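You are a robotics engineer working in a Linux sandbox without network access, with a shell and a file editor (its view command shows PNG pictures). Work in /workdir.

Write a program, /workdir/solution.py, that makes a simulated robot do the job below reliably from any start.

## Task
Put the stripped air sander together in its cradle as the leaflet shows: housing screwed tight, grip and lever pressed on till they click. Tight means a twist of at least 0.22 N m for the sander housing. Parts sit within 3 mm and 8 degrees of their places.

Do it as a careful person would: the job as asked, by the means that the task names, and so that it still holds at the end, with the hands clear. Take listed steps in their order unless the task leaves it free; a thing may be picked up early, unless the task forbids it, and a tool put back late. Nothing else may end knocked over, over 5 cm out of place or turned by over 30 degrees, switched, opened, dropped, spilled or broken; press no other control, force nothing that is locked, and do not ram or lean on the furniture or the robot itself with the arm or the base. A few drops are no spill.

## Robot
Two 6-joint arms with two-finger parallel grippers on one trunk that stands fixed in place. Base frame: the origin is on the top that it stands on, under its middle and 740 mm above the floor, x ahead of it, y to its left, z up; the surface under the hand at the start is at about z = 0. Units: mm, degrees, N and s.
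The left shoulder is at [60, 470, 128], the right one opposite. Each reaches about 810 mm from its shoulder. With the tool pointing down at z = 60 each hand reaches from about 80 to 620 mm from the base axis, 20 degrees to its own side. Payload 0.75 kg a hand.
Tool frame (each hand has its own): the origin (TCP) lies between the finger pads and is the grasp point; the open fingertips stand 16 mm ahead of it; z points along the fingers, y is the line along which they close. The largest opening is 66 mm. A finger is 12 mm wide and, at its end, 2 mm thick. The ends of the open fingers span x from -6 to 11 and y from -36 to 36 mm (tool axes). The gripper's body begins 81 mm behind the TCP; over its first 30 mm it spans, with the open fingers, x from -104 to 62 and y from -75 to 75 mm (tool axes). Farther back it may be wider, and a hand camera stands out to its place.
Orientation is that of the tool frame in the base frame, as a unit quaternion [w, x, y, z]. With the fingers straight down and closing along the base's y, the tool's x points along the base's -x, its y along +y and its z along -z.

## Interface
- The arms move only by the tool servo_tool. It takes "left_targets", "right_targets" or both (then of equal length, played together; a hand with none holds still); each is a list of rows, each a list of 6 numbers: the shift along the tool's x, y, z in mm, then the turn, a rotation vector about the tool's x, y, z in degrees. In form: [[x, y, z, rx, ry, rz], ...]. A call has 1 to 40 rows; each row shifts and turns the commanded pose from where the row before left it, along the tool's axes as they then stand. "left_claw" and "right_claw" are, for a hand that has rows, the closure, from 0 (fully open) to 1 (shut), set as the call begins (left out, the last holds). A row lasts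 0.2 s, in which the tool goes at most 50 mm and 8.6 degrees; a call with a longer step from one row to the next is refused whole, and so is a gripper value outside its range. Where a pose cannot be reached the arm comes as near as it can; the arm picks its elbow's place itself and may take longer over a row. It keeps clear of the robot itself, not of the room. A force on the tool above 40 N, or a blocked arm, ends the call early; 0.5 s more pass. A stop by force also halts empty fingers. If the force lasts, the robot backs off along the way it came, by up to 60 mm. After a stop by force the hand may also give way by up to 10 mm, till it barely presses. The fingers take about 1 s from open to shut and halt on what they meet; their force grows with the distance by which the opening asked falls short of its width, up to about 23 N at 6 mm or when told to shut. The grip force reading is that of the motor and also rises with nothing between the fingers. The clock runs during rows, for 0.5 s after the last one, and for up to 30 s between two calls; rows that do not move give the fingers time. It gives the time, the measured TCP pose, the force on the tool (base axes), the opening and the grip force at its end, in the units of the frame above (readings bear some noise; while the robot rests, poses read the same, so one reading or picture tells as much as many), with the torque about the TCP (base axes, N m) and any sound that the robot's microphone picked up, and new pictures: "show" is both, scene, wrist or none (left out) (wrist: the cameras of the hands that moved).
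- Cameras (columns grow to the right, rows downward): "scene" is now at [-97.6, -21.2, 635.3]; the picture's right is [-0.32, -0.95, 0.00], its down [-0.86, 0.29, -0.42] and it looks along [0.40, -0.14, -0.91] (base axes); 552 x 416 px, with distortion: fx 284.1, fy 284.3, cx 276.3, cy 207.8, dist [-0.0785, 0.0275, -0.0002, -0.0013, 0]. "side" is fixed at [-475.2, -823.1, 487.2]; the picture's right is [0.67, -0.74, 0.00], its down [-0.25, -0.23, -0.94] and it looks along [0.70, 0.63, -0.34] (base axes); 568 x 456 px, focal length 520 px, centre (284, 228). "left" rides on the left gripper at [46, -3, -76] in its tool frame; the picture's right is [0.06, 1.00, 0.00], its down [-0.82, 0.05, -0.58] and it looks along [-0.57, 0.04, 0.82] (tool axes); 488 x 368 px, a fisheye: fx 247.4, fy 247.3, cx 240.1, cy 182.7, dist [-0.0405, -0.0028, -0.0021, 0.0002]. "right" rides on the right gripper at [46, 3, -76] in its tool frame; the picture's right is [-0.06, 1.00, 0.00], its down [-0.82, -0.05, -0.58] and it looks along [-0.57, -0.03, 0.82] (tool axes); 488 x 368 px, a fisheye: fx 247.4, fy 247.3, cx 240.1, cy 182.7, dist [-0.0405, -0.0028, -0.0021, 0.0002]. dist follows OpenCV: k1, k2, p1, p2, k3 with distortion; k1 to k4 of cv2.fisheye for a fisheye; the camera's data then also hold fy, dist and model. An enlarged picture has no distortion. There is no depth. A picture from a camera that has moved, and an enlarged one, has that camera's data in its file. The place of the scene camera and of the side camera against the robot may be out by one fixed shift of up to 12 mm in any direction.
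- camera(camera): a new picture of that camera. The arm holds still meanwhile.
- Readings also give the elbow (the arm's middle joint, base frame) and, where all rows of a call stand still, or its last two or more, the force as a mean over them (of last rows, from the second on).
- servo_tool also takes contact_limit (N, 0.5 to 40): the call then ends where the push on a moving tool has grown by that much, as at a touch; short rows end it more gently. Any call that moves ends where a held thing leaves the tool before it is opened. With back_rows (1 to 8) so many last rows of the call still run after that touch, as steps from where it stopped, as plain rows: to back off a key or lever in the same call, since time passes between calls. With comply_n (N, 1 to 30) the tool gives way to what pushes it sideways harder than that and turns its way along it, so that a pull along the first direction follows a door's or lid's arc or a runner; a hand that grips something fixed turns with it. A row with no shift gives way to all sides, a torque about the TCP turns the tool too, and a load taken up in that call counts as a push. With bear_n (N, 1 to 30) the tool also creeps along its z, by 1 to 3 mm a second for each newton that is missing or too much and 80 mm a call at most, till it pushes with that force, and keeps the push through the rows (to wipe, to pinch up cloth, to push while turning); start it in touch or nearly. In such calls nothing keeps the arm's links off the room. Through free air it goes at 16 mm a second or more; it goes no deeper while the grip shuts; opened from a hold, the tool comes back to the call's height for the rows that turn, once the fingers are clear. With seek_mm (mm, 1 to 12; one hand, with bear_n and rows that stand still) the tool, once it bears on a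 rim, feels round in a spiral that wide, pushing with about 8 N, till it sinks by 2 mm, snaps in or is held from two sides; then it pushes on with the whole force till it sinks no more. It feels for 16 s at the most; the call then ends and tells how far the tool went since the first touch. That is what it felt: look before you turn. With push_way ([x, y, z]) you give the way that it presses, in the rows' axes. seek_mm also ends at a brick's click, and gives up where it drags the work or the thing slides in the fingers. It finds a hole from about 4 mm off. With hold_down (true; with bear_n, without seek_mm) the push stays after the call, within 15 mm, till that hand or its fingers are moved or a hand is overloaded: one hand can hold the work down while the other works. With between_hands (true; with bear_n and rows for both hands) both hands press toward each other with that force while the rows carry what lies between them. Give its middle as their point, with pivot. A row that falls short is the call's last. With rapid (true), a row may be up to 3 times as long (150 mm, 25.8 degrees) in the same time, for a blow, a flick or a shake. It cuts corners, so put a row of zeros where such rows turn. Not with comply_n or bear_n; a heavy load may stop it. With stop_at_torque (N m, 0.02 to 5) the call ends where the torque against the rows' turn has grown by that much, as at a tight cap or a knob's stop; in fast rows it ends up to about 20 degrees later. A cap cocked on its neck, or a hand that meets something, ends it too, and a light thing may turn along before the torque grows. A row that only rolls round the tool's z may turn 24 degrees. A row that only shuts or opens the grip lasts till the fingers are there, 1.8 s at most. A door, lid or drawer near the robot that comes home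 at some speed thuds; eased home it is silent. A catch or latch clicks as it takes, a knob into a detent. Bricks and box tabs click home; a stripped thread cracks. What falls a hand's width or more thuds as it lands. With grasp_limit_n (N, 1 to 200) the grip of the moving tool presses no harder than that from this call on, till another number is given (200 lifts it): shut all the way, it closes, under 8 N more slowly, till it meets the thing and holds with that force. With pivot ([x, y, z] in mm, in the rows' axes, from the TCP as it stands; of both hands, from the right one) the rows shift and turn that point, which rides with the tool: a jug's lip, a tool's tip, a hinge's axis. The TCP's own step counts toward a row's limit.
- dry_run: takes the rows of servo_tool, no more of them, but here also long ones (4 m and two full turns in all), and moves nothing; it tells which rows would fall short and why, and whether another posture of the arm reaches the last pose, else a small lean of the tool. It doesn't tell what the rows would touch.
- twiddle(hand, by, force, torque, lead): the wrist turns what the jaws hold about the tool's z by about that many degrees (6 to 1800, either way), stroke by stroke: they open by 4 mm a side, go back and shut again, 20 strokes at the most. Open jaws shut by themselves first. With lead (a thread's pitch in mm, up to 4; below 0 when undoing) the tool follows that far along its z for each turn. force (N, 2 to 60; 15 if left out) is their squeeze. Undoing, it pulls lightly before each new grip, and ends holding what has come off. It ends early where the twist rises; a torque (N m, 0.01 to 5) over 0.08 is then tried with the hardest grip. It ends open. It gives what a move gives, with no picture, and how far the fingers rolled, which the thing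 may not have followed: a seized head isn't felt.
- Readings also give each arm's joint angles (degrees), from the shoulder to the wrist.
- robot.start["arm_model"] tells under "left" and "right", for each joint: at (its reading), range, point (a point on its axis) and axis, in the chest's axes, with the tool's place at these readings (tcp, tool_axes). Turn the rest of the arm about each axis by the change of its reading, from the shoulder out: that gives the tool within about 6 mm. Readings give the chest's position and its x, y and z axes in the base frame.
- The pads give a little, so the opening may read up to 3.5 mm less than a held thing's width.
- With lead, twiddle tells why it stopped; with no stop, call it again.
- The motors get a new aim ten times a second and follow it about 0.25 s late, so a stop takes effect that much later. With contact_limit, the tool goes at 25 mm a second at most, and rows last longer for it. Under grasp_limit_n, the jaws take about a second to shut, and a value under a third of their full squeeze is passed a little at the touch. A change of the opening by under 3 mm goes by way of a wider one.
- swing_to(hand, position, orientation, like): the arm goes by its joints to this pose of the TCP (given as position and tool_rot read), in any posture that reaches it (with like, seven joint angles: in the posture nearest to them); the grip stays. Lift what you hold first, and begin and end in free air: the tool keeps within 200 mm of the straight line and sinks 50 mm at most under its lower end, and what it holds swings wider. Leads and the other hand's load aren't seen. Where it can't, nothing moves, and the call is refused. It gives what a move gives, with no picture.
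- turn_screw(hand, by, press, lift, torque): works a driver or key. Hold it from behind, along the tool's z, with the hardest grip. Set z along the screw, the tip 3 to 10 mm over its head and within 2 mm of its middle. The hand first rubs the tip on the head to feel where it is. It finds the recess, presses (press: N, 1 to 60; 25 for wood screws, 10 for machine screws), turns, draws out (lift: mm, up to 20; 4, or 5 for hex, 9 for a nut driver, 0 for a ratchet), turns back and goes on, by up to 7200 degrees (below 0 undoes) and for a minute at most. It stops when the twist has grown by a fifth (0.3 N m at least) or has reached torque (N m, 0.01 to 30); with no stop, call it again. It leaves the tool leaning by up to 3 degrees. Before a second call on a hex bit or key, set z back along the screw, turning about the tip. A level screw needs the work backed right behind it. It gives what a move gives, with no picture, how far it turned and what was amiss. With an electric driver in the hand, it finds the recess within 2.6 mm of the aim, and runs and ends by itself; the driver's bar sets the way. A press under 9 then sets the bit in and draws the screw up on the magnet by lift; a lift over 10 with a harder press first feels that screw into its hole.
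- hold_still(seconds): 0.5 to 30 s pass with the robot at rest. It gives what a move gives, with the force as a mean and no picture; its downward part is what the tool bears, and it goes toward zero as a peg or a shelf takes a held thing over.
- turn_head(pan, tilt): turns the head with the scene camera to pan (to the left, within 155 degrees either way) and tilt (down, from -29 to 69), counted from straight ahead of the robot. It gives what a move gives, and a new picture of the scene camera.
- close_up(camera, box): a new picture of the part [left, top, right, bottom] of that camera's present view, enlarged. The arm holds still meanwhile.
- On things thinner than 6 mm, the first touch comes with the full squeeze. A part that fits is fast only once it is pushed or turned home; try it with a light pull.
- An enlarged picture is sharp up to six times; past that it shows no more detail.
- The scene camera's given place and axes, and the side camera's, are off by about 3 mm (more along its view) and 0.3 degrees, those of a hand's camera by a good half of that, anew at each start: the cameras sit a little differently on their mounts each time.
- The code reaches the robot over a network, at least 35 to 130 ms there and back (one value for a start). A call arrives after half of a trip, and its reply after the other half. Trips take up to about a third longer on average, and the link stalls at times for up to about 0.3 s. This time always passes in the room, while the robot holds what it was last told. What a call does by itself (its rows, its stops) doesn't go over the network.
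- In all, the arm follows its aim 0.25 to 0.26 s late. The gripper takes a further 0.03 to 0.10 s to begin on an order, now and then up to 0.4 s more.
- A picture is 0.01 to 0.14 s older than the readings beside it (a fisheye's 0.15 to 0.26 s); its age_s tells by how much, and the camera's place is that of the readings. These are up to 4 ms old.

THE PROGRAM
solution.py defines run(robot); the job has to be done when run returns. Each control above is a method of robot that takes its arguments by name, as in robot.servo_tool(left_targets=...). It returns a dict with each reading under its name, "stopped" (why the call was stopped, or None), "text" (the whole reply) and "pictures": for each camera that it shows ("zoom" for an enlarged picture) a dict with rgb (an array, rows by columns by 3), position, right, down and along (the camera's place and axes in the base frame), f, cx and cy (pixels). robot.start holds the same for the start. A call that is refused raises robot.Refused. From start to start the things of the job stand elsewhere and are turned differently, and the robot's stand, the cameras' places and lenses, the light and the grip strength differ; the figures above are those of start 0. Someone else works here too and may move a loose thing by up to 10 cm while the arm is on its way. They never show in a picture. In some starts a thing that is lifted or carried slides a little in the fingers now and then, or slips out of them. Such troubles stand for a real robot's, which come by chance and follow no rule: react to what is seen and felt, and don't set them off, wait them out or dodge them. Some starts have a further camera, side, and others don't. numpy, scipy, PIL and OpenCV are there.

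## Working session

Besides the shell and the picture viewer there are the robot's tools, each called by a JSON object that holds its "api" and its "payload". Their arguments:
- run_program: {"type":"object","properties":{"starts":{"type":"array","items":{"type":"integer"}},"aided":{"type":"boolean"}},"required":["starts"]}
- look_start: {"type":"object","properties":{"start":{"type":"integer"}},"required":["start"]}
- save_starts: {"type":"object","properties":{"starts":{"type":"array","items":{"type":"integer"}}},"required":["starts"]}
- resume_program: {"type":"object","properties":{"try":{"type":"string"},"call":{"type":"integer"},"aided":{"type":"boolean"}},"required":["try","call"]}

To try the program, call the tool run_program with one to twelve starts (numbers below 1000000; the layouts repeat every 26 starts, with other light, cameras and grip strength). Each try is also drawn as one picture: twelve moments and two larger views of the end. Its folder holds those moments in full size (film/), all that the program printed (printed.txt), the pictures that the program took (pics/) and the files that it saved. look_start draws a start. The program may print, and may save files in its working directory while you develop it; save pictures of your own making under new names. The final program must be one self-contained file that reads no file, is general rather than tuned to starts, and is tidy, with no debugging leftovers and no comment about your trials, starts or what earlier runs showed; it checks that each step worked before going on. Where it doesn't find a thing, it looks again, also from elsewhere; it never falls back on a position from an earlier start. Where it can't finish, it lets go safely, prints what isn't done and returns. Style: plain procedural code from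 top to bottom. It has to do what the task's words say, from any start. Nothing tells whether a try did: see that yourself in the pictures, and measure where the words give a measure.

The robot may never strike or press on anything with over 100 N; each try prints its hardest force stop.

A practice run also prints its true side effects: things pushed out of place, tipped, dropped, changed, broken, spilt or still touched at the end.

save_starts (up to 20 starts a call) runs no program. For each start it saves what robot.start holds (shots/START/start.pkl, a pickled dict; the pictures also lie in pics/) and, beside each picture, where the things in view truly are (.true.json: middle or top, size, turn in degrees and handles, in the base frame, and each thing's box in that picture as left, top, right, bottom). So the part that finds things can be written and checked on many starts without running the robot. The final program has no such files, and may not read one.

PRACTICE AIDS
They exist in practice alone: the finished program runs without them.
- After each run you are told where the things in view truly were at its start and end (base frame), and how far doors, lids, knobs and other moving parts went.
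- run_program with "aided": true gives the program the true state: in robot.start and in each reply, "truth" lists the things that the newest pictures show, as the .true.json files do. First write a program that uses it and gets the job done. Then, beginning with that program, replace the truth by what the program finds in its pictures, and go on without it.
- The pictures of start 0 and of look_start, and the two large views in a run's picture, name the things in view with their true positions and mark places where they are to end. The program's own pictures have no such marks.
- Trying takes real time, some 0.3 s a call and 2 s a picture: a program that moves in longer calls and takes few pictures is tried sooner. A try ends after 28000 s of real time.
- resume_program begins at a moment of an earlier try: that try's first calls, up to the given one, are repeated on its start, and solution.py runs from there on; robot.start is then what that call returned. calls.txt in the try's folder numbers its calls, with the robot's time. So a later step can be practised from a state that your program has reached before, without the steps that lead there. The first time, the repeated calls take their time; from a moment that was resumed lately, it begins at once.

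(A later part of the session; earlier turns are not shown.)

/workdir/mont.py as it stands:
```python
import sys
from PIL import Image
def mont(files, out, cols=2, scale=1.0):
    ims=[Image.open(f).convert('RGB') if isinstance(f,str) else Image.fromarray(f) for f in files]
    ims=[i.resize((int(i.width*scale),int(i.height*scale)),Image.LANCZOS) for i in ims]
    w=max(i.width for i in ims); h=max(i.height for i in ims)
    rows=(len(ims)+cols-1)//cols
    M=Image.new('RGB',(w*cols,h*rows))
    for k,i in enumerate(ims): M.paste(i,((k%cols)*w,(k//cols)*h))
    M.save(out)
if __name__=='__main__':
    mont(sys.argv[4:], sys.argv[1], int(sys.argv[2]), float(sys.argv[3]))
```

View /workdir/runs/056_start197/film.png

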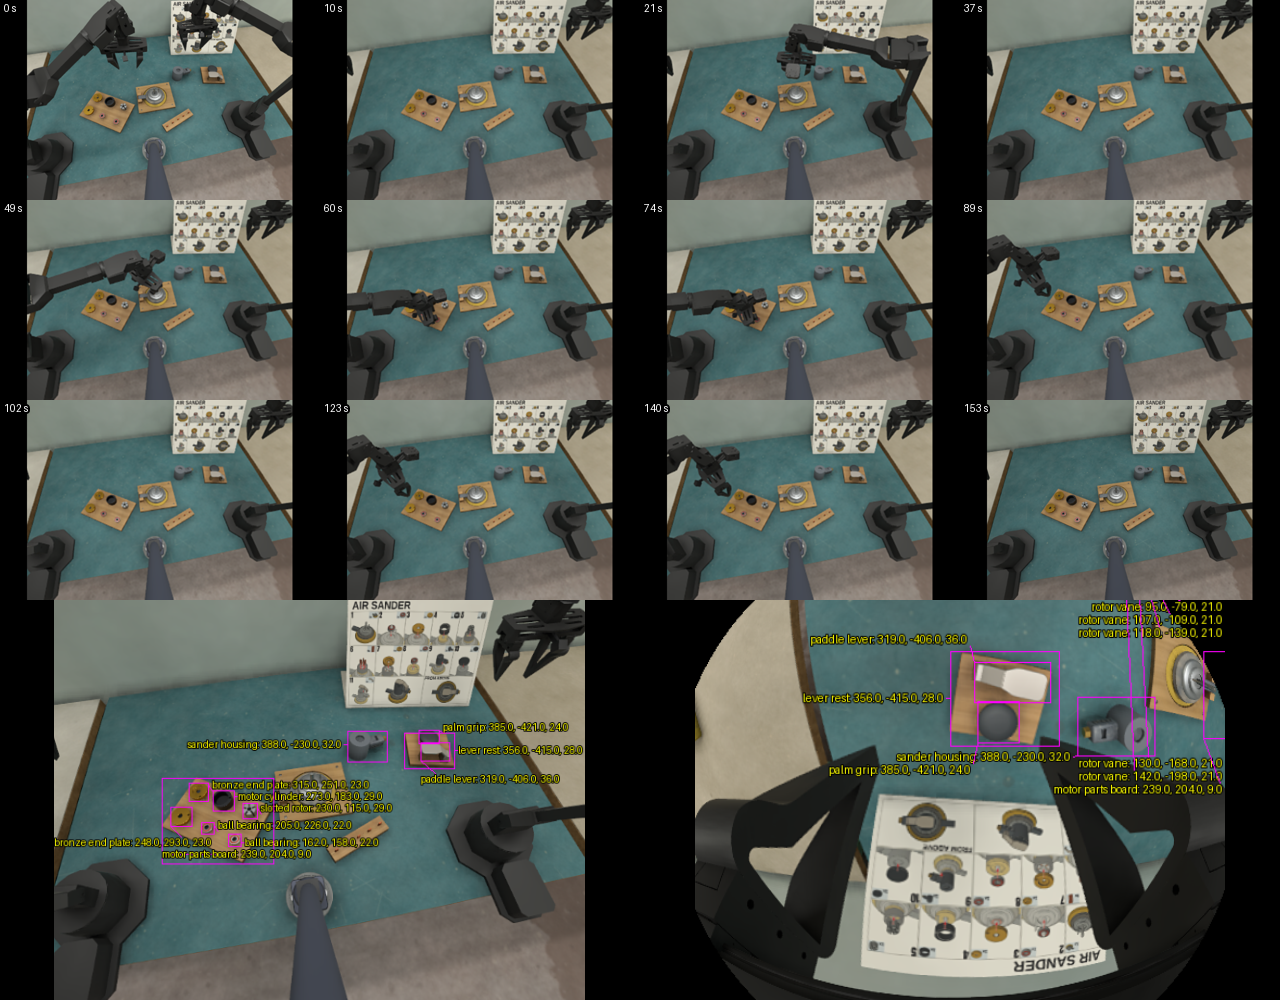

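```bash
cd /workdir && sed -n 960,1260p solution.py
```

```text
def park(arm):
    if norm(tool_pose(arm)[:3, 3] - PARKED[arm['hand']][:3, 3]) > 40:
        move(arm, raised(tool_pose(arm), max(10, 200 - height(arm))), PARKED[arm['hand']], pace=40)
        with contextlib.suppress(arm['robot'].Refused):
            swing(arm, PARKED[arm['hand']])


def likely_places(arm, kind, levels):
    """Look over the whole table with the head camera; gives places that may hold the part, best first."""
    robot, found = arm['robot'], []
    park(arm)
    view = robot.turn_head(pan=-10, tilt=62)['pictures']['scene']
    eye = camera_pose(view)
    for x, y in itertools.product((110, 350), (-500, -260, -20, 220)):
        zoom = enlarge(robot, 'scene', view, eye, np.array([x, y, 20.0]), 165)
        found += candidates(zoom, eye, kind, (x, y), levels)
    places = []
    for _, T in sorted(found, key=lambda pair: -pair[0]):
        if all(norm(T[:3, 3] - place) > 70 for place in places):
            places.append(T[:3, 3])
    return places[:4]


def refit(shot, kind, guess, screens):
    """Fit a part that may be tilted and turned any way, from a rough guess."""
    part, spins = loose(kind, guess, 5, 8, 6, 20), np.arange(0, MODELS[kind]['period'], 4)
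    fit(shot, [part], (4, 3, 2, 2, 1.5, 1), screens)
    if len(spins) and kind != 'lever' and part['match'] > 0.4:
        for _, spun in scan(shot['views'][-1], inv(part['T']) @ shot['T'], [kind], (0, 0), 1, 1, spins)[:1]:
            part['T'] = part['T'] @ spun
    fit(shot, [part], (2, 1.5, 1, 0.7), screens)
    return part


def askew_fits(arm, kind, place):
    """Fits of a part at any height near a place, level or tilted."""
    shot = look_down(arm, np.r_[place[:2], 35])
    screens = surroundings(arm, shot)
    for z, tilts in itertools.product(range(10, 125, 16), ([np.zeros(3)], ring(17, 0, n=6), ring(34, 0, n=10))):
        attitudes = [turn(tilt) @ rz(yaw) for tilt in tilts for yaw in range(0, MODELS[kind]['period'] or 1, 12)]
        for _, guess in hunt(shot['views'][-1], shot['T'], kind, np.r_[place[:2], z], 60, attitudes)[:2 + len(attitudes) // 80]:
            part = refit(shot, kind, guess, screens)
            if tilt_of(part['T']) < 50 and 0 < detail(part)[0][2] < 150 and is_found(shot, part):
                yield part


def find_askew(arm, kind, spots):
    """The pose of a part that has come to rest askew near one of these spots."""
    best = {'match': 0}
    for spot in spots:
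        fits = [part for place in spot + ring(35, 0, n=3) for part in askew_fits(arm, kind, place)]
        best = max([best, *fits], key=lambda part: part['match'])
        if best['match'] > 0.85:
            break
    if not best['match']:
        raise Mishap(f'cannot find the {kind}')
    return best['T']


def find_standing(arm, kind, levels, hints):
    """Look where the hand has laid a part, then at the hints, then everywhere; None if it stands on none of the levels."""
    if (laid := arm['laid'].get(kind)) is not None:
        if (T := confirm(arm, look_down(arm, laid[:3, 3]), kind, laid)) is not None:
            return T
    for places in hints, None:
        for place in likely_places(arm, kind, levels) if places is None else places:
            shot = look_down(arm, np.r_[place[:2], levels[0] + 10])
            for z in levels:
                for _, guess in candidates(shot['views'][-1], shot['T'], kind, place, [z]):
                    if (T := confirm(arm, shot, kind, guess)) is not None:
                        return T
    return None


def find(arm, kind, levels, hints=()):
    """The pose of a part; if it doesn't stand, it may lie near a spot where something went wrong, or near its place."""
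    T, spots = find_standing(arm, kind, levels, hints), [*arm['trouble spots'][::-1], *hints[:1]]
    if T is None and (kind == 'rotor' and stand_rotor(arm, spots) or kind == 'housing' and stand_housing(arm)):
        T = find_standing(arm, kind, levels, hints)
    return find_askew(arm, kind, spots) if T is None else T


def find_holder(arm):
    """Look at the vane holder and note where it is now; gives the shot."""
    places = arm['places']
    shot = look_down(arm, places['holder'][:3, 3])
    for _, guess in scan(shot['views'][0], shot['T'], ['holder'], places['holder'][:2, 3], 130, 3, np.arange(0, 180, 3))[:2]:
        holder = loose('holder', guess, 5, 0, 0, 3)
        fit(shot, [holder], (5, 3, 2, 1, 0.8), [hand_in(arm, shot)])
        if holder['match'] > 0.7:
            places['holder'] = holder['T']
            return shot
    raise Mishap('cannot find the vane holder')


def find_vane(arm):
    """Of the vanes in the holder, the one that is farthest from the shoulder; None if it is empty."""
    shot = find_holder(arm)
    stands = [arm['places']['holder'] @ flat(x, 0, 10) for x in range(-64, 65, 32)]
    least = max(12, *(vane_rust(shot, T) / 2 for T in stands))
    for stand in sorted(stands, key=lambda T: -norm(T[:3, 3] - shoulder(arm['hand']))):
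        if vane_rust(shot, stand) > least:
            return stand
    return None


def rusty_patches(shot, middle):
    """Where a shot shows the vanes' colour, on the level of middle and near it."""
    grid = square(middle, 60, 2)
    rusty = rust_at(shot, np.eye(4), grid.reshape(-1, 3)).reshape(grid.shape[:2]) > 15
    count, labels = cv2.connectedComponents(np.uint8(rusty))
    return [grid[labels == k].mean(0) for k in range(1, count) if (labels == k).sum() > 4]


def floor_behind(places, eye, point):
    """The height of what the eye sees at a point: the motor, the housing, a board or the table."""
    for name, half, z in (('cradle', (25, 25), 79), ('housing', (29, 29), 64), ('holder', (80, 20), 16.2),
                          ('cradle', (95, 80), 12), ('rest', (65, 60), 12)):
        if (abs(apply(inv(places[name]), behind(eye, point, z + 2))[:2]) < half).all():
            return z
    return 0


def find_fallen_vane(arm, housing):
    """A vane that has fallen near a spot where something went wrong, whichever side is up."""
    for spot in arm['trouble spots'][::-1]:
        for place in np.r_[spot[:2], 16] + np.vstack([[0, 0, 0], ring(70, 0, n=3)]):
            shot = look_down(arm, place)
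            eye, kinds, fits = shot['T'][:3, 3], ('vane', 'lying vane', 'vane on edge'), []
            for patch, kind, yaw in itertools.product(rusty_patches(shot, place), kinds, range(0, 180, 30)):
                z = floor_behind(dict(arm['places'], housing=housing), eye, patch)
                fits.append(loose(kind, flat(*behind(eye, patch, z + MODELS[kind]['height'] / 2)[:2], z, yaw), 3, 0.5, 0, 20))
                fit(shot, fits[-1:], (3, 2, 1.5, 1, 0.6, 0.4), surroundings(arm, shot))
            if any(part['match'] > 0.72 for part in fits):
                return max(fits, key=lambda part: part['match'])
    raise Mishap('cannot find the vane that is missing')


def on_pin_hole(shot, part, screens):
    """The turn of a plate or the cylinder shows only in its small pin hole, which a fit can miss: try other turns."""
    best = part
    for yaw in (4, -4, 8, -8, 12, -12):
        if part['kind'] in PINNED and best['matches'][2] < 0.8:
            other = dict(part, T=part['T'] @ flat(yaw=yaw))
            fit(shot, [other], (1.5, 1, 0.6, 0.4, 0.4), screens)
            best = other if other['matches'][2] > max(best['matches'][2], 0.5) else best
    return best


def measure(arm, kind, T):
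    """Where a part that should be near T truly is; one that has fallen may be tilted or lie on top of something."""
    part = loose(kind, T, 4, 0.5, 5, 4) if kind == 'vane' else loose(kind, T, 4, 3, 5 * (tilt_of(T) > 1), 5)
    shot = dict(look(arm, detail(part)), slack=np.zeros(6))
    screens, reaches = surroundings(arm, shot), (4, 3, 2, 1, 0.6, 0.4, 0.4)
    fit(shot, [part], reaches, screens)
    if part['match'] < (0.85 if tilt_of(T) > 6 else part['model']['least']):
        for rise, tilt in itertools.product((0, 12), (np.zeros(3), *ring(14, 0, n=4))):
            other = loose(kind, frame(turn(tilt) @ T[:3, :3], behind(shot['T'][:3, 3], T[:3, 3], T[2, 3] + rise)), 5, 8, 8, 8)
            fit(shot, [other], reaches, screens)
            part = other if other['match'] > max(part['match'], 0.75) else part
    if not is_there(shot, part, 0.5):
        raise Mishap(f'the {kind} is no longer where it was')
    return on_pin_hole(shot, part, screens)['T']


def facing(kind, T, yaw):
    """Of the poses in which a part looks the same as in T, the one turned nearest to yaw."""
    period = MODELS[kind]['period']
    return T @ flat(yaw=yaw - yaw_of(T) - (wrap(yaw - yaw_of(T), period) if period else 0))


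def upright(T, z):
    """T set upright about the point of its axis at height z."""
    return flat(*apply(T, [0, 0, z]) - z * UP, yaw_of(T))


# ---------------------------------------------------------------- handling parts
# A grasp is the tool's pose in the frame of a part.  arm['load'] is the kind of part in the fingers and
# arm['held'] its pose in the tool frame.  built holds the kind and the pose on the cradle of each part of the work.

SNAP_FITS = ('grip', 'lever')
SLIPS = ((0, 0), (4, 0), (8, 0), (-4, 0), (0, 9), (0, -9), (4, 9), (4, -9))


def holding(arm):
    width = MODELS[arm['load']]['width'] if arm['load'] else np.inf
    return max(width - 4.5, 0.8) < arm['gap'] < width + 1.5


def take_hold(arm, kind, T, grasp):
    """Come down on a part that is at T, along its axis, and shut the fingers on it."""
    tips = grasp @ FINGERTIPS
    if settle(arm, T @ raised(tips, MODELS[kind]['height'] + 10 - tips[2, 3]), within=1.0):
        lower(arm, (T @ tips)[2, 3], axis=T[:3, 2])
    if height(arm) > (T @ tips)[2, 3] + 3:
        raise Blocked(f'cannot get the fingers round the {kind}')
    ease(arm)
    set_fingers(arm, 0)
    arm['load'], arm['held'] = kind, inv(tool_pose(arm)) @ T
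    if not holding(arm):
        raise Mishap(f'the fingers have missed the {kind}')


def reach_for(arm, kind, T, grasp):
    """Go to a thing that was seen at T, measure it from close by and take hold of it; gives its pose.

    The hand follows the tilt of a thing that lies askew; a vane or the grip rights itself in the fingers.
    """
    def to_take(pose):
        return upright(pose, level) if tilt_of(pose) < 6 or kind in ('vane', 'grip') else pose

    shape, level = MODELS[kind], apply(grasp, TIP)[2]
    over = to_take(T) @ raised(grasp, shape['height'] - level + 15)
    move(arm, raised(over, 30), over, pace=40, opening=shape['width'] + 12)
    T = to_take(measure(arm, kind, T))
    take_hold(arm, kind, T, grasp)
    return T


def drag(arm, kind, T, grasp, step):
    reach_for(arm, kind, T, grasp)
    move(arm, moved(tool_pose(arm), np.r_[step, 0, 0, 0]), pace=4)
    let_go(arm, 80)


def pick(arm, kind, T, grasp):
    T = reach_for(arm, kind, T, grasp)
    if arm['home'] is None:
        arm['home'] = T
    move(arm, raised(tool_pose(arm), 55), pace=10)
    if not holding(arm):
        raise Mishap(f'the {kind} has slipped out of the fingers')


def best_fit(shot, parts, screens):
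    """Fit guesses at a part, the likeliest first, till one is good; gives the best."""
    best = None
    for part in parts:
        fit(shot, [part], (3, 2, 1, 0.6, 0.4, 0.4), screens)
        if best is None or part['match'] > best['match'] + 0.03:
            best = part
        if best['match'] > part['model']['good']:
            break
    return best


def sight_work(arm, built, guide, part):
    """Take a shot of the work and of a part at it; correct the arm's model, the foot's pose and the guide's.

    Gives the shot and what may hide the part in it.
    """
    cradle = body('cradle', arm['places']['cradle'])
    work = {name: body(kind, cradle['T'] @ T) for name, (kind, T) in built.items()}
    for name in {'foot', guide}:
        work[name]['slack'] = np.array([1, 1, 0, 0, 0, 0.7] if name == 'foot' else [1, 1, 1, 0, 0, 4.0])
    marks = [cradle, *(thing for thing in work.values() if thing['slack'].any())]
    shot = look(arm, (cradle['T'][:3, 3] + 30 * UP, 110), detail(part))
    fit(shot, marks, (4, 3, 2, 1, 0.6, 0.5), [hand_in(arm, shot), part, *(t for t in work.values() if not t['slack'].any())])
    if cradle['match'] < 0.5:
        raise Mishap('cannot make out the cradle')
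    believe(arm, shot)
    shot['slack'] = np.zeros(6)
    if guide == 'rotor' and work[guide]['match'] < 0.75:
        turned = (dict(work[guide], T=work[guide]['T'] @ flat(yaw=yaw)) for yaw in (0, 12, -12, 24, -24, 36))
        work[guide] = best_fit(shot, turned, [hand_in(arm, shot), part, work['foot']])
    for name in {'foot', guide}:
        if work[name]['match'] > 0.5:
            built[name] = (built[name][0], inv(cradle['T']) @ work[name]['T'])
    return shot, [hand_in(arm, shot), *work.values()]


def placed(arm, built, name):
    return arm['places']['cradle'] @ built[name][1]


def check_held(arm, built, guide):
    """Measure where the tool is against the work, and how the part sits in the fingers."""
    kind = arm['load']
    if not holding(arm):
        raise Mishap('the part has slipped out of the fingers')
    shot, screens = sight_work(arm, built, guide, body(kind, tool_pose(arm) @ arm['held']))
    tips = tool_pose(arm) @ FINGERTIPS
    guesses = (raised(tips @ frame(ry(tilt), -TIP @ ry(tilt).T) @ arm['held'], -drop)
               for drop, tilt in SLIPS if kind != 'vane' or not tilt)
    screens = [dict(screens[0], model=hand_model(arm['gap'] + 2.6))]
    part = on_pin_hole(shot, best_fit(shot, (loose(kind, T, 2, 1.5, 3, 3) for T in guesses), screens), screens)
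    if part['match'] < 0.65 * part['model']['good']:
        raise Mishap(f'cannot make out the {kind} in the fingers')
    arm['held'] = inv(tool_pose(arm)) @ part['T']
    if kind in PINNED and tilt_of(part['T']) > 12:
        raise Mishap(f'the {kind} has swung in the fingers')


def resting_poses(shot, kind, T):
    """Guesses at a part that should be at T, but may stand proud or be turned."""
    yaws = np.arange(0, MODELS[kind]['period'], 2)
    for z in (0, 4, 9, 15, 22, 30, 38):
        yield raised(T, z)
        if len(yaws):
            for _, turned in scan(shot['views'][-1], shot['T'], [kind], T[:2, 3], 1, 1, yaws, T[2, 3] + z)[:1]:
```

```bash
cd /workdir && P=runs/056_start197/pics; python3 mont.py tmp/m197.png 4 0.65 $P/003_scene.png $P/044_left.png $P/045_zoom.png $P/047_left.png $P/048_zoom.png $P/051_left.png $P/052_zoom.png $P/054_left.png $P/055_zoom.png $P/064_left.png $P/065_zoom.png $P/068_left.png $P/069_zoom.png $P/078_left.png $P/079_zoom.png $P/082_zoom.png
```

```text
(no output)
```

View /workdir/tmp/m197.png

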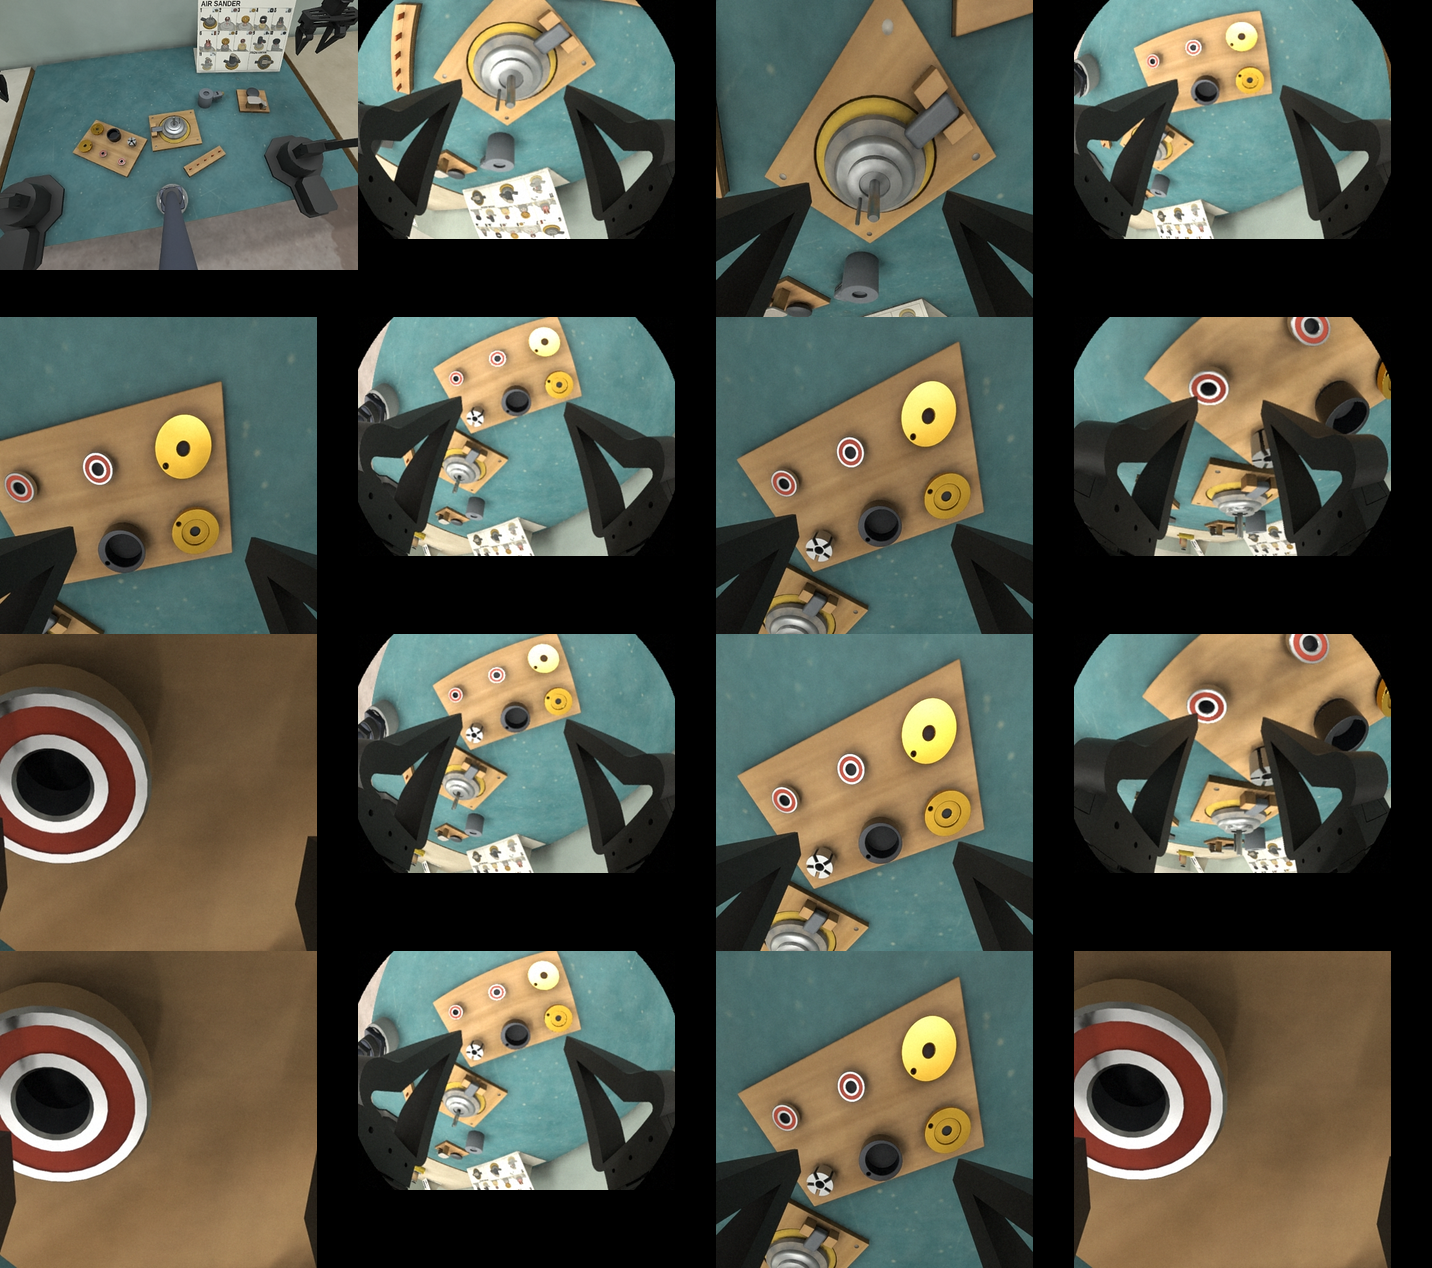

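```bash
cd /workdir && sed -n 1,480p solution.py
```

```text
"""Assemble the air sander.

Every thing has a small model of its edges.  The head camera finds the things roughly; the hand
cameras measure them, and the part in the fingers, right before each grasp and each insertion.
Lengths are in mm, angles in degrees, poses are 4 x 4 matrices in the base frame.
"""
import contextlib
import itertools

import cv2
import numpy as np
from scipy.optimize import least_squares
from scipy.spatial import ConvexHull
from scipy.spatial.transform import Rotation


# ---------------------------------------------------------------- poses and arm geometry

SIDE = {'left': -1, 'right': 1}
UP = np.array([0.0, 0.0, 1.0])
TIP = np.array([3.7, 0.0, 15.2])        # middle between the fingertips' ends, in the tool frame
inv = np.linalg.inv
norm = np.linalg.norm


def turn(vector):
    return cv2.Rodrigues(np.radians(np.asarray(vector, float)))[0]


def turn_vector(R):
    return Rotation.from_matrix(R[:3, :3]).as_rotvec(degrees=True)


def ry(angle):
    return turn([0, angle, 0])


def rz(angle):
    return turn([0, 0, angle])


def frame(R=np.eye(3), p=(0, 0, 0)):
    T = np.eye(4)
    T[:3, :3], T[:3, 3] = R, p
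    return T


def flat(x=0.0, y=0.0, z=0.0, yaw=0.0):
    return frame(rz(yaw), (x, y, z))


def apply(T, points):
    return np.asarray(points, float) @ T[:3, :3].T + T[:3, 3]


def moved(T, step):
    """T shifted by step[:3] and turned about its own origin by step[3:], both in base axes."""
    return frame(turn(step[3:]) @ T[:3, :3], T[:3, 3] + step[:3])


def raised(T, dz):
    return frame(T[:3, :3], T[:3, 3] + dz * UP)


def between(A, B):
    """The step that takes pose A to pose B."""
    return np.r_[B[:3, 3] - A[:3, 3], turn_vector(B[:3, :3] @ A[:3, :3].T)]


def wrap(angle, period=360.0):
    return (angle + period / 2) % period - period / 2


def yaw_of(T):
    return np.degrees(np.arctan2(T[1, 0], T[0, 0]))


def tilt_of(T):
    return np.degrees(np.arccos(np.clip(T[2, 2], -1, 1)))


def tool_at(tip, yaw, lean=0.0):
    """Tool pose with the fingertips at tip, facing yaw, the fingers leaning forward from straight down."""
    R = rz(yaw) @ ry(180 - lean)
    return frame(R, np.asarray(tip, float) - R @ TIP)


def shoulder(hand):
    return np.array([60.0, -470.0 * SIDE[hand], 128.0])


def bearing_from(hand, point):
    d = np.asarray(point)[:2] - shoulder(hand)[:2]
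    return np.degrees(np.arctan2(d[1], d[0]))


def forward(hand, q):
    s = SIDE[hand]
    R = rz(s * q[0]) @ ry(q[1])
    p = shoulder(hand) + R @ [60, 0, 300]
    R = R @ ry(q[2])
    p = p + R @ [0, 0, 300]
    R = R @ rz(s * q[3]) @ ry(q[4]) @ rz(s * q[5])
    return frame(R, p + R @ [0, 0, 199.8])


def inverse(hand, T):
    """Joint angles for a tool pose, with the elbow up and the forearm little rolled; beyond reach, those of the stretched arm."""
    s, upper = SIDE[hand], np.hypot(60, 300)
    wrist = T[:3, 3] - 199.8 * T[:3, 2] - shoulder(hand)
    bend = np.arccos(np.clip((wrist @ wrist - upper ** 2 - 300 ** 2) / (600 * upper), -1, 1))
    rise = np.arctan2(norm(wrist[:2]), wrist[2]) - np.arctan2(300 * np.sin(bend), upper + 300 * np.cos(bend))
    base, lift, elbow = np.degrees([np.arctan2(wrist[1], wrist[0]), rise - np.arctan2(60, 300),
                                    bend + np.arctan2(60, 300)])
    a, b, c = Rotation.from_matrix((rz(base) @ ry(lift + elbow)).T @ T[:3, :3]).as_euler('ZYZ', degrees=True)
    if abs(a) > 90:
        a, b, c = wrap(a + 180), -b, wrap(c + 180)
    return np.array([s * base, lift, elbow, s * a, b, s * c])


def jacobian(pose_of, q):
    T = pose_of(q)
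    return np.stack([between(T, pose_of(q + 0.01 * d)) / 0.01 for d in np.eye(6)], 1)


# ---------------------------------------------------------------- models of the things
# An edge is (points, tangents, colour): it runs counter-clockwise round a patch that has more of
# that colour than its surroundings (None: any contrast).  A contour is the outline of a convex
# shape, which depends on the eye.  Solids hide what lies behind them.

WOOD = (0.9, 0.0, -0.6, 0)               # weights of red, green, blue and of the vanes' rusty hue
YELLOW = (0.2, 0.5, -0.8, 0)
RED = (0.6, -0.7, -0.3, 0)
GREY = (1.2, -0.8, -0.2, 0)              # against the table's blue-green mat
RUST = (0, 0, 0, 1)
BRIGHT = (0.45, 0.45, 0.45, 0)
DARK = (-0.45, -0.45, -0.45, 0)
SLOTS = (36, 108, 180, 252, 324)
PINNED = ('lower plate', 'cylinder', 'upper plate')


def minus(colour):
    return tuple(-c for c in colour)


def ring(r, z, x=0.0, y=0.0, n=48):
    a = np.linspace(0, 2 * np.pi, n, endpoint=False)
    return np.stack([x + r * np.cos(a), y + r * np.sin(a), np.full(n, float(z))], 1)


def corners(x0, x1, y0, y1, z):
    return np.array([[x0, y0, z], [x1, y0, z], [x1, y1, z], [x0, y1, z]], float)


def block(x0, x1, y0, y1, z0, z1):
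    return np.vstack([corners(x0, x1, y0, y1, z0), corners(x0, x1, y0, y1, z1)])


def drum(*profile, x=0.0, n=72):
    return np.vstack([ring(r, z, x, n=n) for r, z in profile])


def circle(r, z, colour, x=0.0, y=0.0):
    points = ring(r, z, x, y, int(np.clip(4 * r, 16, 110)))
    along = np.roll(points, -1, 0) - np.roll(points, 1, 0)
    return points, along / norm(along, axis=1)[:, None], colour


def polyline(points, colour, pitch, closed=True):
    points = np.array(points, float)
    if closed:
        points = np.vstack([points, points[:1]])
    steps = np.diff(points, axis=0)
    ends = np.r_[0, np.cumsum(norm(steps, axis=1))]
    count = max(2, round(ends[-1] / pitch))
    at = (np.arange(count) + 0.5) * ends[-1] / count
    k = np.searchsorted(ends, at) - 1
    along = steps[k] / norm(steps[k], axis=1)[:, None]
    return points[k] + along * (at - ends[k])[:, None], along, colour


def model(edges=(), contours=(), solids=(), good=0.7, least=0.69, **facts):
    """Facts: height of the top over the origin, width for the fingers, period of its symmetry.

    A match of good settles a choice between poses; it takes one of least to tell the thing from its surroundings.
    """
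    points = np.vstack([part[0] for part in (*edges, *contours)])
    middle = (points.min(0) + points.max(0)) / 2
    return dict(edges=list(edges), contours=list(contours), middle=middle, radius=norm(points - middle, axis=1).max(),
                solids=[np.unique(ConvexHull(s).equations.round(5), axis=0) for s in solids], good=good, least=least, **facts)


def board(length, width, top, solids=()):
    a, b = length / 2, width / 2
    return model([polyline(corners(-a, a, -b, b, top), WOOD, 4)], solids=solids, height=top, width=width, period=180)


def foot_model():
    tab = corners(-88, -45.4, -10, 10, 29)
    return model([circle(61.6, 9.6, YELLOW), circle(3.78, 93.8, BRIGHT), circle(0.8, 85.7, BRIGHT, 20.7),
                  circle(25.8, 46.8, None), polyline(tab, None, 3, False)],
                 solids=[drum((52, 12), (52, 24), (38, 36), (26, 46.5)), block(-88, -46, -10, 10, 16, 29),
                         drum((5, 47), (5, 92), n=16), drum((2, 47), (2, 82), x=20.5, n=12)])


def plate_model(middle):
    disc = drum((25, 0.3), (25, 8.7))
    return model([circle(24.75, 9, None), middle, circle(2.3, 8.4, DARK, 20.6)], [(disc, None)], [disc],
                 height=9, width=50, period=360)


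def rotor_model():
    slot = [[15.3, 2.45, 22], [6.8, 2.45, 22], [6.8, -2.45, 22], [15.3, -2.45, 22]]
    arc = ring(15.96, 22, n=72)[2:13] @ rz(1).T
    return model([circle(5.78, 22, DARK), *(polyline(apply(flat(yaw=a), slot), DARK, 1.2, False) for a in SLOTS),
                  *(polyline(apply(flat(yaw=a), arc), None, 1.5, False) for a in SLOTS)],
                 solids=[drum((16, 0), (16, 20))], least=0.6, height=22, width=32, period=72)


def lying_rotor_model():
    """On its side the rotor rests on a slot, so the land between two others is on top."""
    barrel = drum((16, -10.8), (16, 10.8))[:, [2, 0, 1]] + 15.8 * UP
    end = barrel[72 + 24:72 + 11:-1]
    return model([polyline(np.vstack([end, end * [-1, -1, 1]]), BRIGHT, 1)], [(barrel, None)], [barrel], 0.85, 0.72,
                 height=32, width=32, period=180)


def vane_shape():
    return np.vstack([block(-4.25, 4.25, -1.2, 1.2, 0.4, 20.6), block(-3.85, 3.85, -1.6, 1.6, 0.4, 20.6),
                      block(-3.85, 3.85, -1.2, 1.2, 0, 21)])


def vane_model():
    ends = [polyline([[x, -1.2, 20.8], [x, 1.2, 20.8]], None, 0.6, False) for x in (-4.05, 4.05)]
    return model(ends, [(vane_shape(), RUST)], [vane_shape()], 0.5, 0.5, height=21, width=3.2, period=180)


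def fallen_vane_model(axes, height, width):
    shape = vane_shape()[:, axes] + [-10.5, 0, height / 2]
    return model([], [(shape, RUST)], [shape], height=height, width=width, period=180)


def housing_model():
    shell = drum((29.85, 0.5), (29.85, 63.5))
    nut = np.array([[x, y, 30.3 + z] for x in (75, 85.8) for y, z, _ in ring(8.95, 0, n=6)])
    return model([circle(29.12, 64, None), circle(12.1, 63.1, DARK), polyline(corners(51.9, 60.3, -8.2, 8.2, 44.1), DARK, 1.2)],
                 [(shell, None), (nut, YELLOW)], [shell, block(28, 76, -14, 14, 18, 44)], 0.85, 0.6,
                 height=64, width=60, period=360)


def lying_housing_model():
    """It lies along x and rests on its neck; its outline doesn't tell which end is the open one."""
    shell = drum((29.8, -31.6), (29.8, 31.6))
    neck = np.vstack([block(20, 77.4, -12.5, 12.5, -10.5, 10.5), block(20, 75, -12.5, 12.5, -13, 13),
                      block(20, 75, -15, 15, -10.5, 10.5)])
    nut = np.array([[x, y, z] for x in (76, 86) for y, z, _ in ring(8.95, 0, n=6)])
    shell, neck, nut = (apply(frame(ry(90) @ rz(76.5), 30 * UP), shape) for shape in (shell, neck, nut))
    return model([], [(shell, GREY), (neck, GREY), (nut, YELLOW)], [shell, neck], least=0.52, height=60, width=60, period=360)


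def grip_model():
    dome = drum((28.97, 6), *((28.97 * t, 14 + 5 * (1 - t * t) ** 0.52) for t in (1, 0.95, 0.85, 0.7, 0.5, 0.25)))
    return model([circle(28.97, 14, None)], [(dome, DARK)], [dome], height=19, width=58, period=0)


def lever_model():
    half = np.array([[43.1, 11.8, 5.3], [43.1, 11.8, 24.5], [35.7, 11.8, 24.5], [10.5, 11.8, 46.4], [-5, 18.3, 46.4],
                     *ring(8.5, 46.4, -34.9, 9.8, 16)[4:9]])
    outline = np.vstack([half, half[::-1] * [1, -1, 1]])
    ramp, paddle = outline[[2, 3, -4, -3]], outline[3:-3]
    return model([polyline(outline[1:-1], None, 2, False), polyline(outline[[-2, -1, 0, 1]], None, 1)],
                 solids=[block(28, 43.1, -12, 12, 6, 24.5), np.vstack([ramp, ramp - 6 * UP]), np.vstack([paddle, paddle - 3 * UP])],
                 height=47, width=24, period=360)


def finger_outline(gap, side):
    """Corners of one finger: along its far inner edge, its end and its near outer edge."""
    far, near = TIP + [-5, gap / 2 - 0.15, 0], TIP + [5, gap / 2 - 0.15, 0]
    outer = near + [0, 1.55, 0]
    return np.array([far + [-10.6, 2.95, -30], far, near, outer, outer + [5.6, 14.7, -30]]) * [1, side, 1]


def hand_model(gap):
    edges, solids = [], []
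    for side in (1, -1):
        edges.append(polyline(finger_outline(gap, side)[::side], None, 1.0, False))
        wedge = np.vstack([corners(-1.3, 8.7, -0.15, 1.4, 15.2), corners(-26, 22, 6.5, 36, -55)])
        solids.append((wedge + [0, gap / 2, 0]) * [1, side, 1])
    return model(edges, solids=solids)


MODELS = {
    'tray': board(240, 160, 11.4),
    'holder': board(160, 40, 16.2, [block(-80, 80, -20, 20, 0, 16.2)]),
    'rest': board(130, 120, 11.2),
    'collar': model([circle(19.6, 6, None), circle(12.7, 6, None)], height=7, width=40, period=0),
    'cradle': board(190, 160, 11.4, [block(-90, -70, -27.6, 27.6, 0, 32)]),
    'foot': foot_model(),
    'bearing': model([circle(11.75, 8, RED), circle(7.85, 8, minus(RED)), circle(5.85, 8, DARK)],
                     solids=[drum((14, 0), (14, 8))], height=8, width=28, period=0),
    'lower plate': plate_model(circle(6.2, 9, DARK)),
    'upper plate': plate_model(circle(14.9, 9, None)),
    'cylinder': model([circle(24.8, 22, None), circle(19.54, 22, DARK, -2.55), circle(2.3, 21.4, DARK, 20.6)],
                      [(drum((25, 0.3), (25, 21.7)), DARK)], [drum((25, 0), (25, 20))], 0.62, height=22, width=50, period=360),
    'rotor': rotor_model(),
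    'lying rotor': lying_rotor_model(),
    'vane': vane_model(),
    'lying vane': fallen_vane_model([2, 0, 1], 3.2, 8.5),
    'vane on edge': fallen_vane_model([2, 1, 0], 8.5, 3.2),
    'housing': housing_model(),
    'lying housing': lying_housing_model(),
    'closed end': model([circle(12.1, -0.9, DARK)], period=0),
    'grip': grip_model(),
    'lever': lever_model(),
}


def body(kind, T, slack=(0, 0, 0, 0, 0, 0)):
    """A thing at pose T; slack is how far a fit may expect it to be off (mm and degrees, base axes)."""
    return {'kind': kind, 'model': MODELS[kind], 'T': T, 'slack': np.array(slack, float)}


# ---------------------------------------------------------------- measuring in pictures
# A shot is a set of views (a picture and close-ups of it) that share one camera pose T.

def camera_pose(view):
    u, _, v = np.linalg.svd(np.stack([view['right'], view['down'], view['along']], 1))
    return frame(u @ v, view['position'])


def project(view, T, points):
    x, y, z = np.moveaxis((points - T[:3, 3]) @ T[:3, :3], -1, 0)
    z = np.maximum(z, 1e-3)
    u, v = x / z, y / z
    r2 = u * u + v * v + 1e-12
    if view.get('model') == 'fisheye':
        angle = np.arctan(np.sqrt(r2))
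        scale = angle * np.polyval([*view['dist'][::-1], 1], angle ** 2) / np.sqrt(r2)
        u, v = u * scale, v * scale
    elif view.get('model'):
        k1, k2, p1, p2, k3 = view['dist']
        scale = np.polyval([k3, k2, k1, 1], np.minimum(r2, 2.0))
        u, v = u * scale + 2 * p1 * u * v + p2 * (r2 + 2 * u * u), v * scale + p1 * (r2 + 2 * v * v) + 2 * p2 * u * v
    return np.stack([view['cx'] + view['f'] * u, view['cy'] + view.get('fy', view['f']) * v], -1) - 0.5


def in_picture(view, pixels, margin=3):
    height, width = view['rgb'].shape[:2]
    inside = ((pixels > margin) & (pixels < [width - 1 - margin, height - 1 - margin])).all(-1)
    if view.get('model') == 'fisheye':
        inside &= norm(pixels - [view['cx'], view['cy']], axis=-1) < 0.93 * view['f'] - margin
    return inside


def sample(view, pixels, blur):
    blur = round(2 * blur) / 2
    if ('blurred', blur) not in view:
        red, green, blue = cv2.split(cv2.GaussianBlur(view['rgb'].astype(np.float32), (0, 0), blur))
        rust = (red - 1.8 * green + 0.8 * blue) / (red + green + 20)
        view['blurred', blur] = cv2.merge([red, green, blue, 300 * np.maximum(rust - 0.04, 0)])
    return cv2.remap(view['blurred', blur], pixels.astype(np.float32), None, cv2.INTER_CUBIC,
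                     borderMode=cv2.BORDER_REPLICATE)


def contour(shape, eye, colour):
    rays = shape - eye
    ahead = rays.mean(0) / norm(rays.mean(0))
    right = np.cross(ahead, [0.31, 0.95, 0.01])
    seen = np.stack([rays @ right, rays @ np.cross(right, ahead)], 1) / (rays @ ahead)[:, None]
    loop = shape[ConvexHull(seen).vertices]
    return polyline(loop, colour, max(0.6, np.ptp(shape, axis=0).max() / 35))


def hidden(points, eye, thing, margin):
    """Which points the thing's solids, grown by margin, hide from the eye."""
    back = inv(thing['T'])
    points, eye = apply(back, points), apply(back, eye)
    result = np.zeros(len(points), bool)
    for planes in thing['model']['solids']:
        out_at_eye = planes[:, :3] @ eye + planes[:, 3] - margin
        rate = (points - eye) @ planes[:, :3].T
        cross = -out_at_eye / np.where(abs(rate) < 1e-9, 1e-9, rate)
        result |= np.where(rate < 0, cross, 0).max(1) < np.where(rate >= 0, cross, 1).min(1).clip(max=1)
    return result


def visible_edges(thing, eye, others):
    """Points, tangents, colours and edge numbers of what the eye can see of a thing, in the base frame."""
    local_eye = apply(inv(thing['T']), eye)
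    edges = thing['model']['edges'] + [contour(s, local_eye, c) for s, c in thing['model']['contours']]
    points = apply(thing['T'], np.vstack([e[0] for e in edges]))
    tangents = np.vstack([e[1] for e in edges]) @ thing['T'][:3, :3].T
    numbers = np.repeat(np.arange(len(edges)), [len(e[0]) for e in edges])
    colours = np.array([e[2] or (0, 0, 0, 0) for e in edges], float)[numbers]
    seen = ~hidden(points, eye, thing, -0.6)
    for other in others:
        if other is not thing:
            seen &= ~hidden(points, eye, other, 1.0 if other['kind'] == 'hand' else -0.3)
    return points[seen], tangents[seen], colours[seen], numbers[seen]


def find_edges(view, T, points, tangents, colours, reach):
    """Look across each model edge, about reach mm each way, for the edge in the picture.

    Gives the distance to it (mm), how that changes as the point moves, the picture's scale there
    (pixels per mm), whether the point is in the picture, and whether an edge was found.
    """
    at = project(view, T, points)
    slope = np.stack([(project(view, T, points + 0.01 * d) - at) / 0.01 for d in np.eye(3)], 2)
    along = np.einsum('nij,nj->ni', slope, tangents)
    along /= norm(along, axis=1)[:, None] + 1e-9
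    across = np.stack([-along[:, 1], along[:, 0]], 1)
    rate = np.einsum('ni,nij->nj', across, slope)
    scale = norm(rate, axis=1) + 1e-9
    inside = in_picture(view, at)
    if not inside.any():
        return np.zeros(len(at)), rate, scale, inside, inside
    span = float(np.clip(reach * np.median(scale[inside]), 2.0, 40))
    offsets = np.arange(-np.ceil(span) - 1.5, np.ceil(span) + 1.6, 0.5)
    line = at[:, None] + offsets[None, :, None] * across[:, None]
    profile = sum(sample(view, line + k * along[:, None], max(1.0, span / 10)) for k in (-1.5, 0, 1.5)) / 3
    change, offsets = profile[:, :-2] - profile[:, 2:], offsets[1:-1]
    strength = np.where(colours.any(1)[:, None], np.einsum('nsc,nc->ns', change, colours), 0.8 * norm(change, axis=2))
    a, b, c = strength[:, :-2], strength[:, 1:-1], strength[:, 2:]
    peaks = (b >= a) & (b > c) & (b > 2.5 / max(1.0, span / 10))
    merit = peaks * np.sqrt(np.maximum(b, 0)) * np.exp(-0.5 * (offsets[1:-1] / (0.8 * span)) ** 2)
    best = (np.arange(len(at)), merit.argmax(1))
    offset = offsets[1:-1][best[1]] + 0.25 * (a[best] - c[best]) / np.minimum(a[best] - 2 * b[best] + c[best], -1e-6)
    return offset / scale, rate / scale[:, None], scale, inside, inside & peaks[best]


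def fit(shot, things, reaches, screens=()):
    """Move the camera and the things, each within its slack, till the models lie on the picture.

    Screens only hide things.  Sets each thing's 'match', the share of its visible edges that were
    found in place, and 'matches', the same edge by edge.
    """
    movers = [shot, *things]
    priors = [m['T'] for m in movers]
    slack = np.concatenate([m['slack'] for m in movers])
    for reach in reaches:
        eye = shot['T'][:3, 3]
        rows, misses, noises = [], [], []
        for k, thing in enumerate(things, 1):
            points, tangents, colours, numbers = visible_edges(thing, eye, [*things, *screens])
            thing['match'], thing['seen'], thing['matches'] = 0.0, 0, np.zeros(20)
            if len(points) < 3:
                continue
            found = [find_edges(view, shot['T'], points, tangents, colours, reach) for view in shot['views']]
            sharpest = np.argmax([f[2] * f[3] for f in found], 0), np.arange(len(points))
            miss, rate, scale, inside, good = (np.stack(column)[sharpest] for column in zip(*found))
            noise = 0.06 + 0.35 / scale
            J = np.zeros((len(points), len(slack)))
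            J[:, :6] = -np.c_[rate, np.radians(np.cross(points - eye, rate))]
            J[:, 6 * k:6 * k + 6] = np.c_[rate, np.radians(np.cross(points - thing['T'][:3, 3], rate))]
            rows.append(J[good])
            misses.append(miss[good])
            noises.append(noise[good])
            thing['seen'] = int(inside.sum())
            there = good & (abs(miss) < 2.2 * noise)
            thing['match'] = float(there.sum() / max(thing['seen'], 20))
            thing['matches'] = np.bincount(numbers, there, 20) / np.bincount(numbers, inside, 20).clip(5)
        if not rows:
            return
        J, miss, noise = np.vstack(rows) * slack, np.concatenate(misses), np.concatenate(noises)
        so_far = np.concatenate([between(p, m['T']) for p, m in zip(priors, movers)]) / np.maximum(slack, 1e-3)
        step = np.zeros(len(slack))
        for width in np.geomspace(1.0, 0.25, 8):
            spread = np.maximum(width * reach, 1.5 * noise)
            weight = (1 + ((miss - J @ step) / spread) ** 2) ** -2 / (2 * spread) ** 2
            step = np.linalg.solve((J.T * weight) @ J + np.eye(len(slack)), (J.T * weight) @ miss - so_far * (slack > 0))
        for mover, part in zip(movers, (step * slack).reshape(-1, 6)):
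            mover['T'] = moved(mover['T'], part)


def edge_field(view, pixels, colour):
    """How the edges run at a grid of pixels, as vectors; without a colour, at twice the angle, so either contrast counts."""
    inside = in_picture(view, pixels)
    pitch = np.median(norm(np.diff(pixels, axis=1), axis=2)[inside[:, 1:]]) if inside[:, 1:].any() else 1
    patch = cv2.GaussianBlur(sample(view, pixels, np.clip(0.4 * pitch, 0.5, 8)), (0, 0), 0.8)
```

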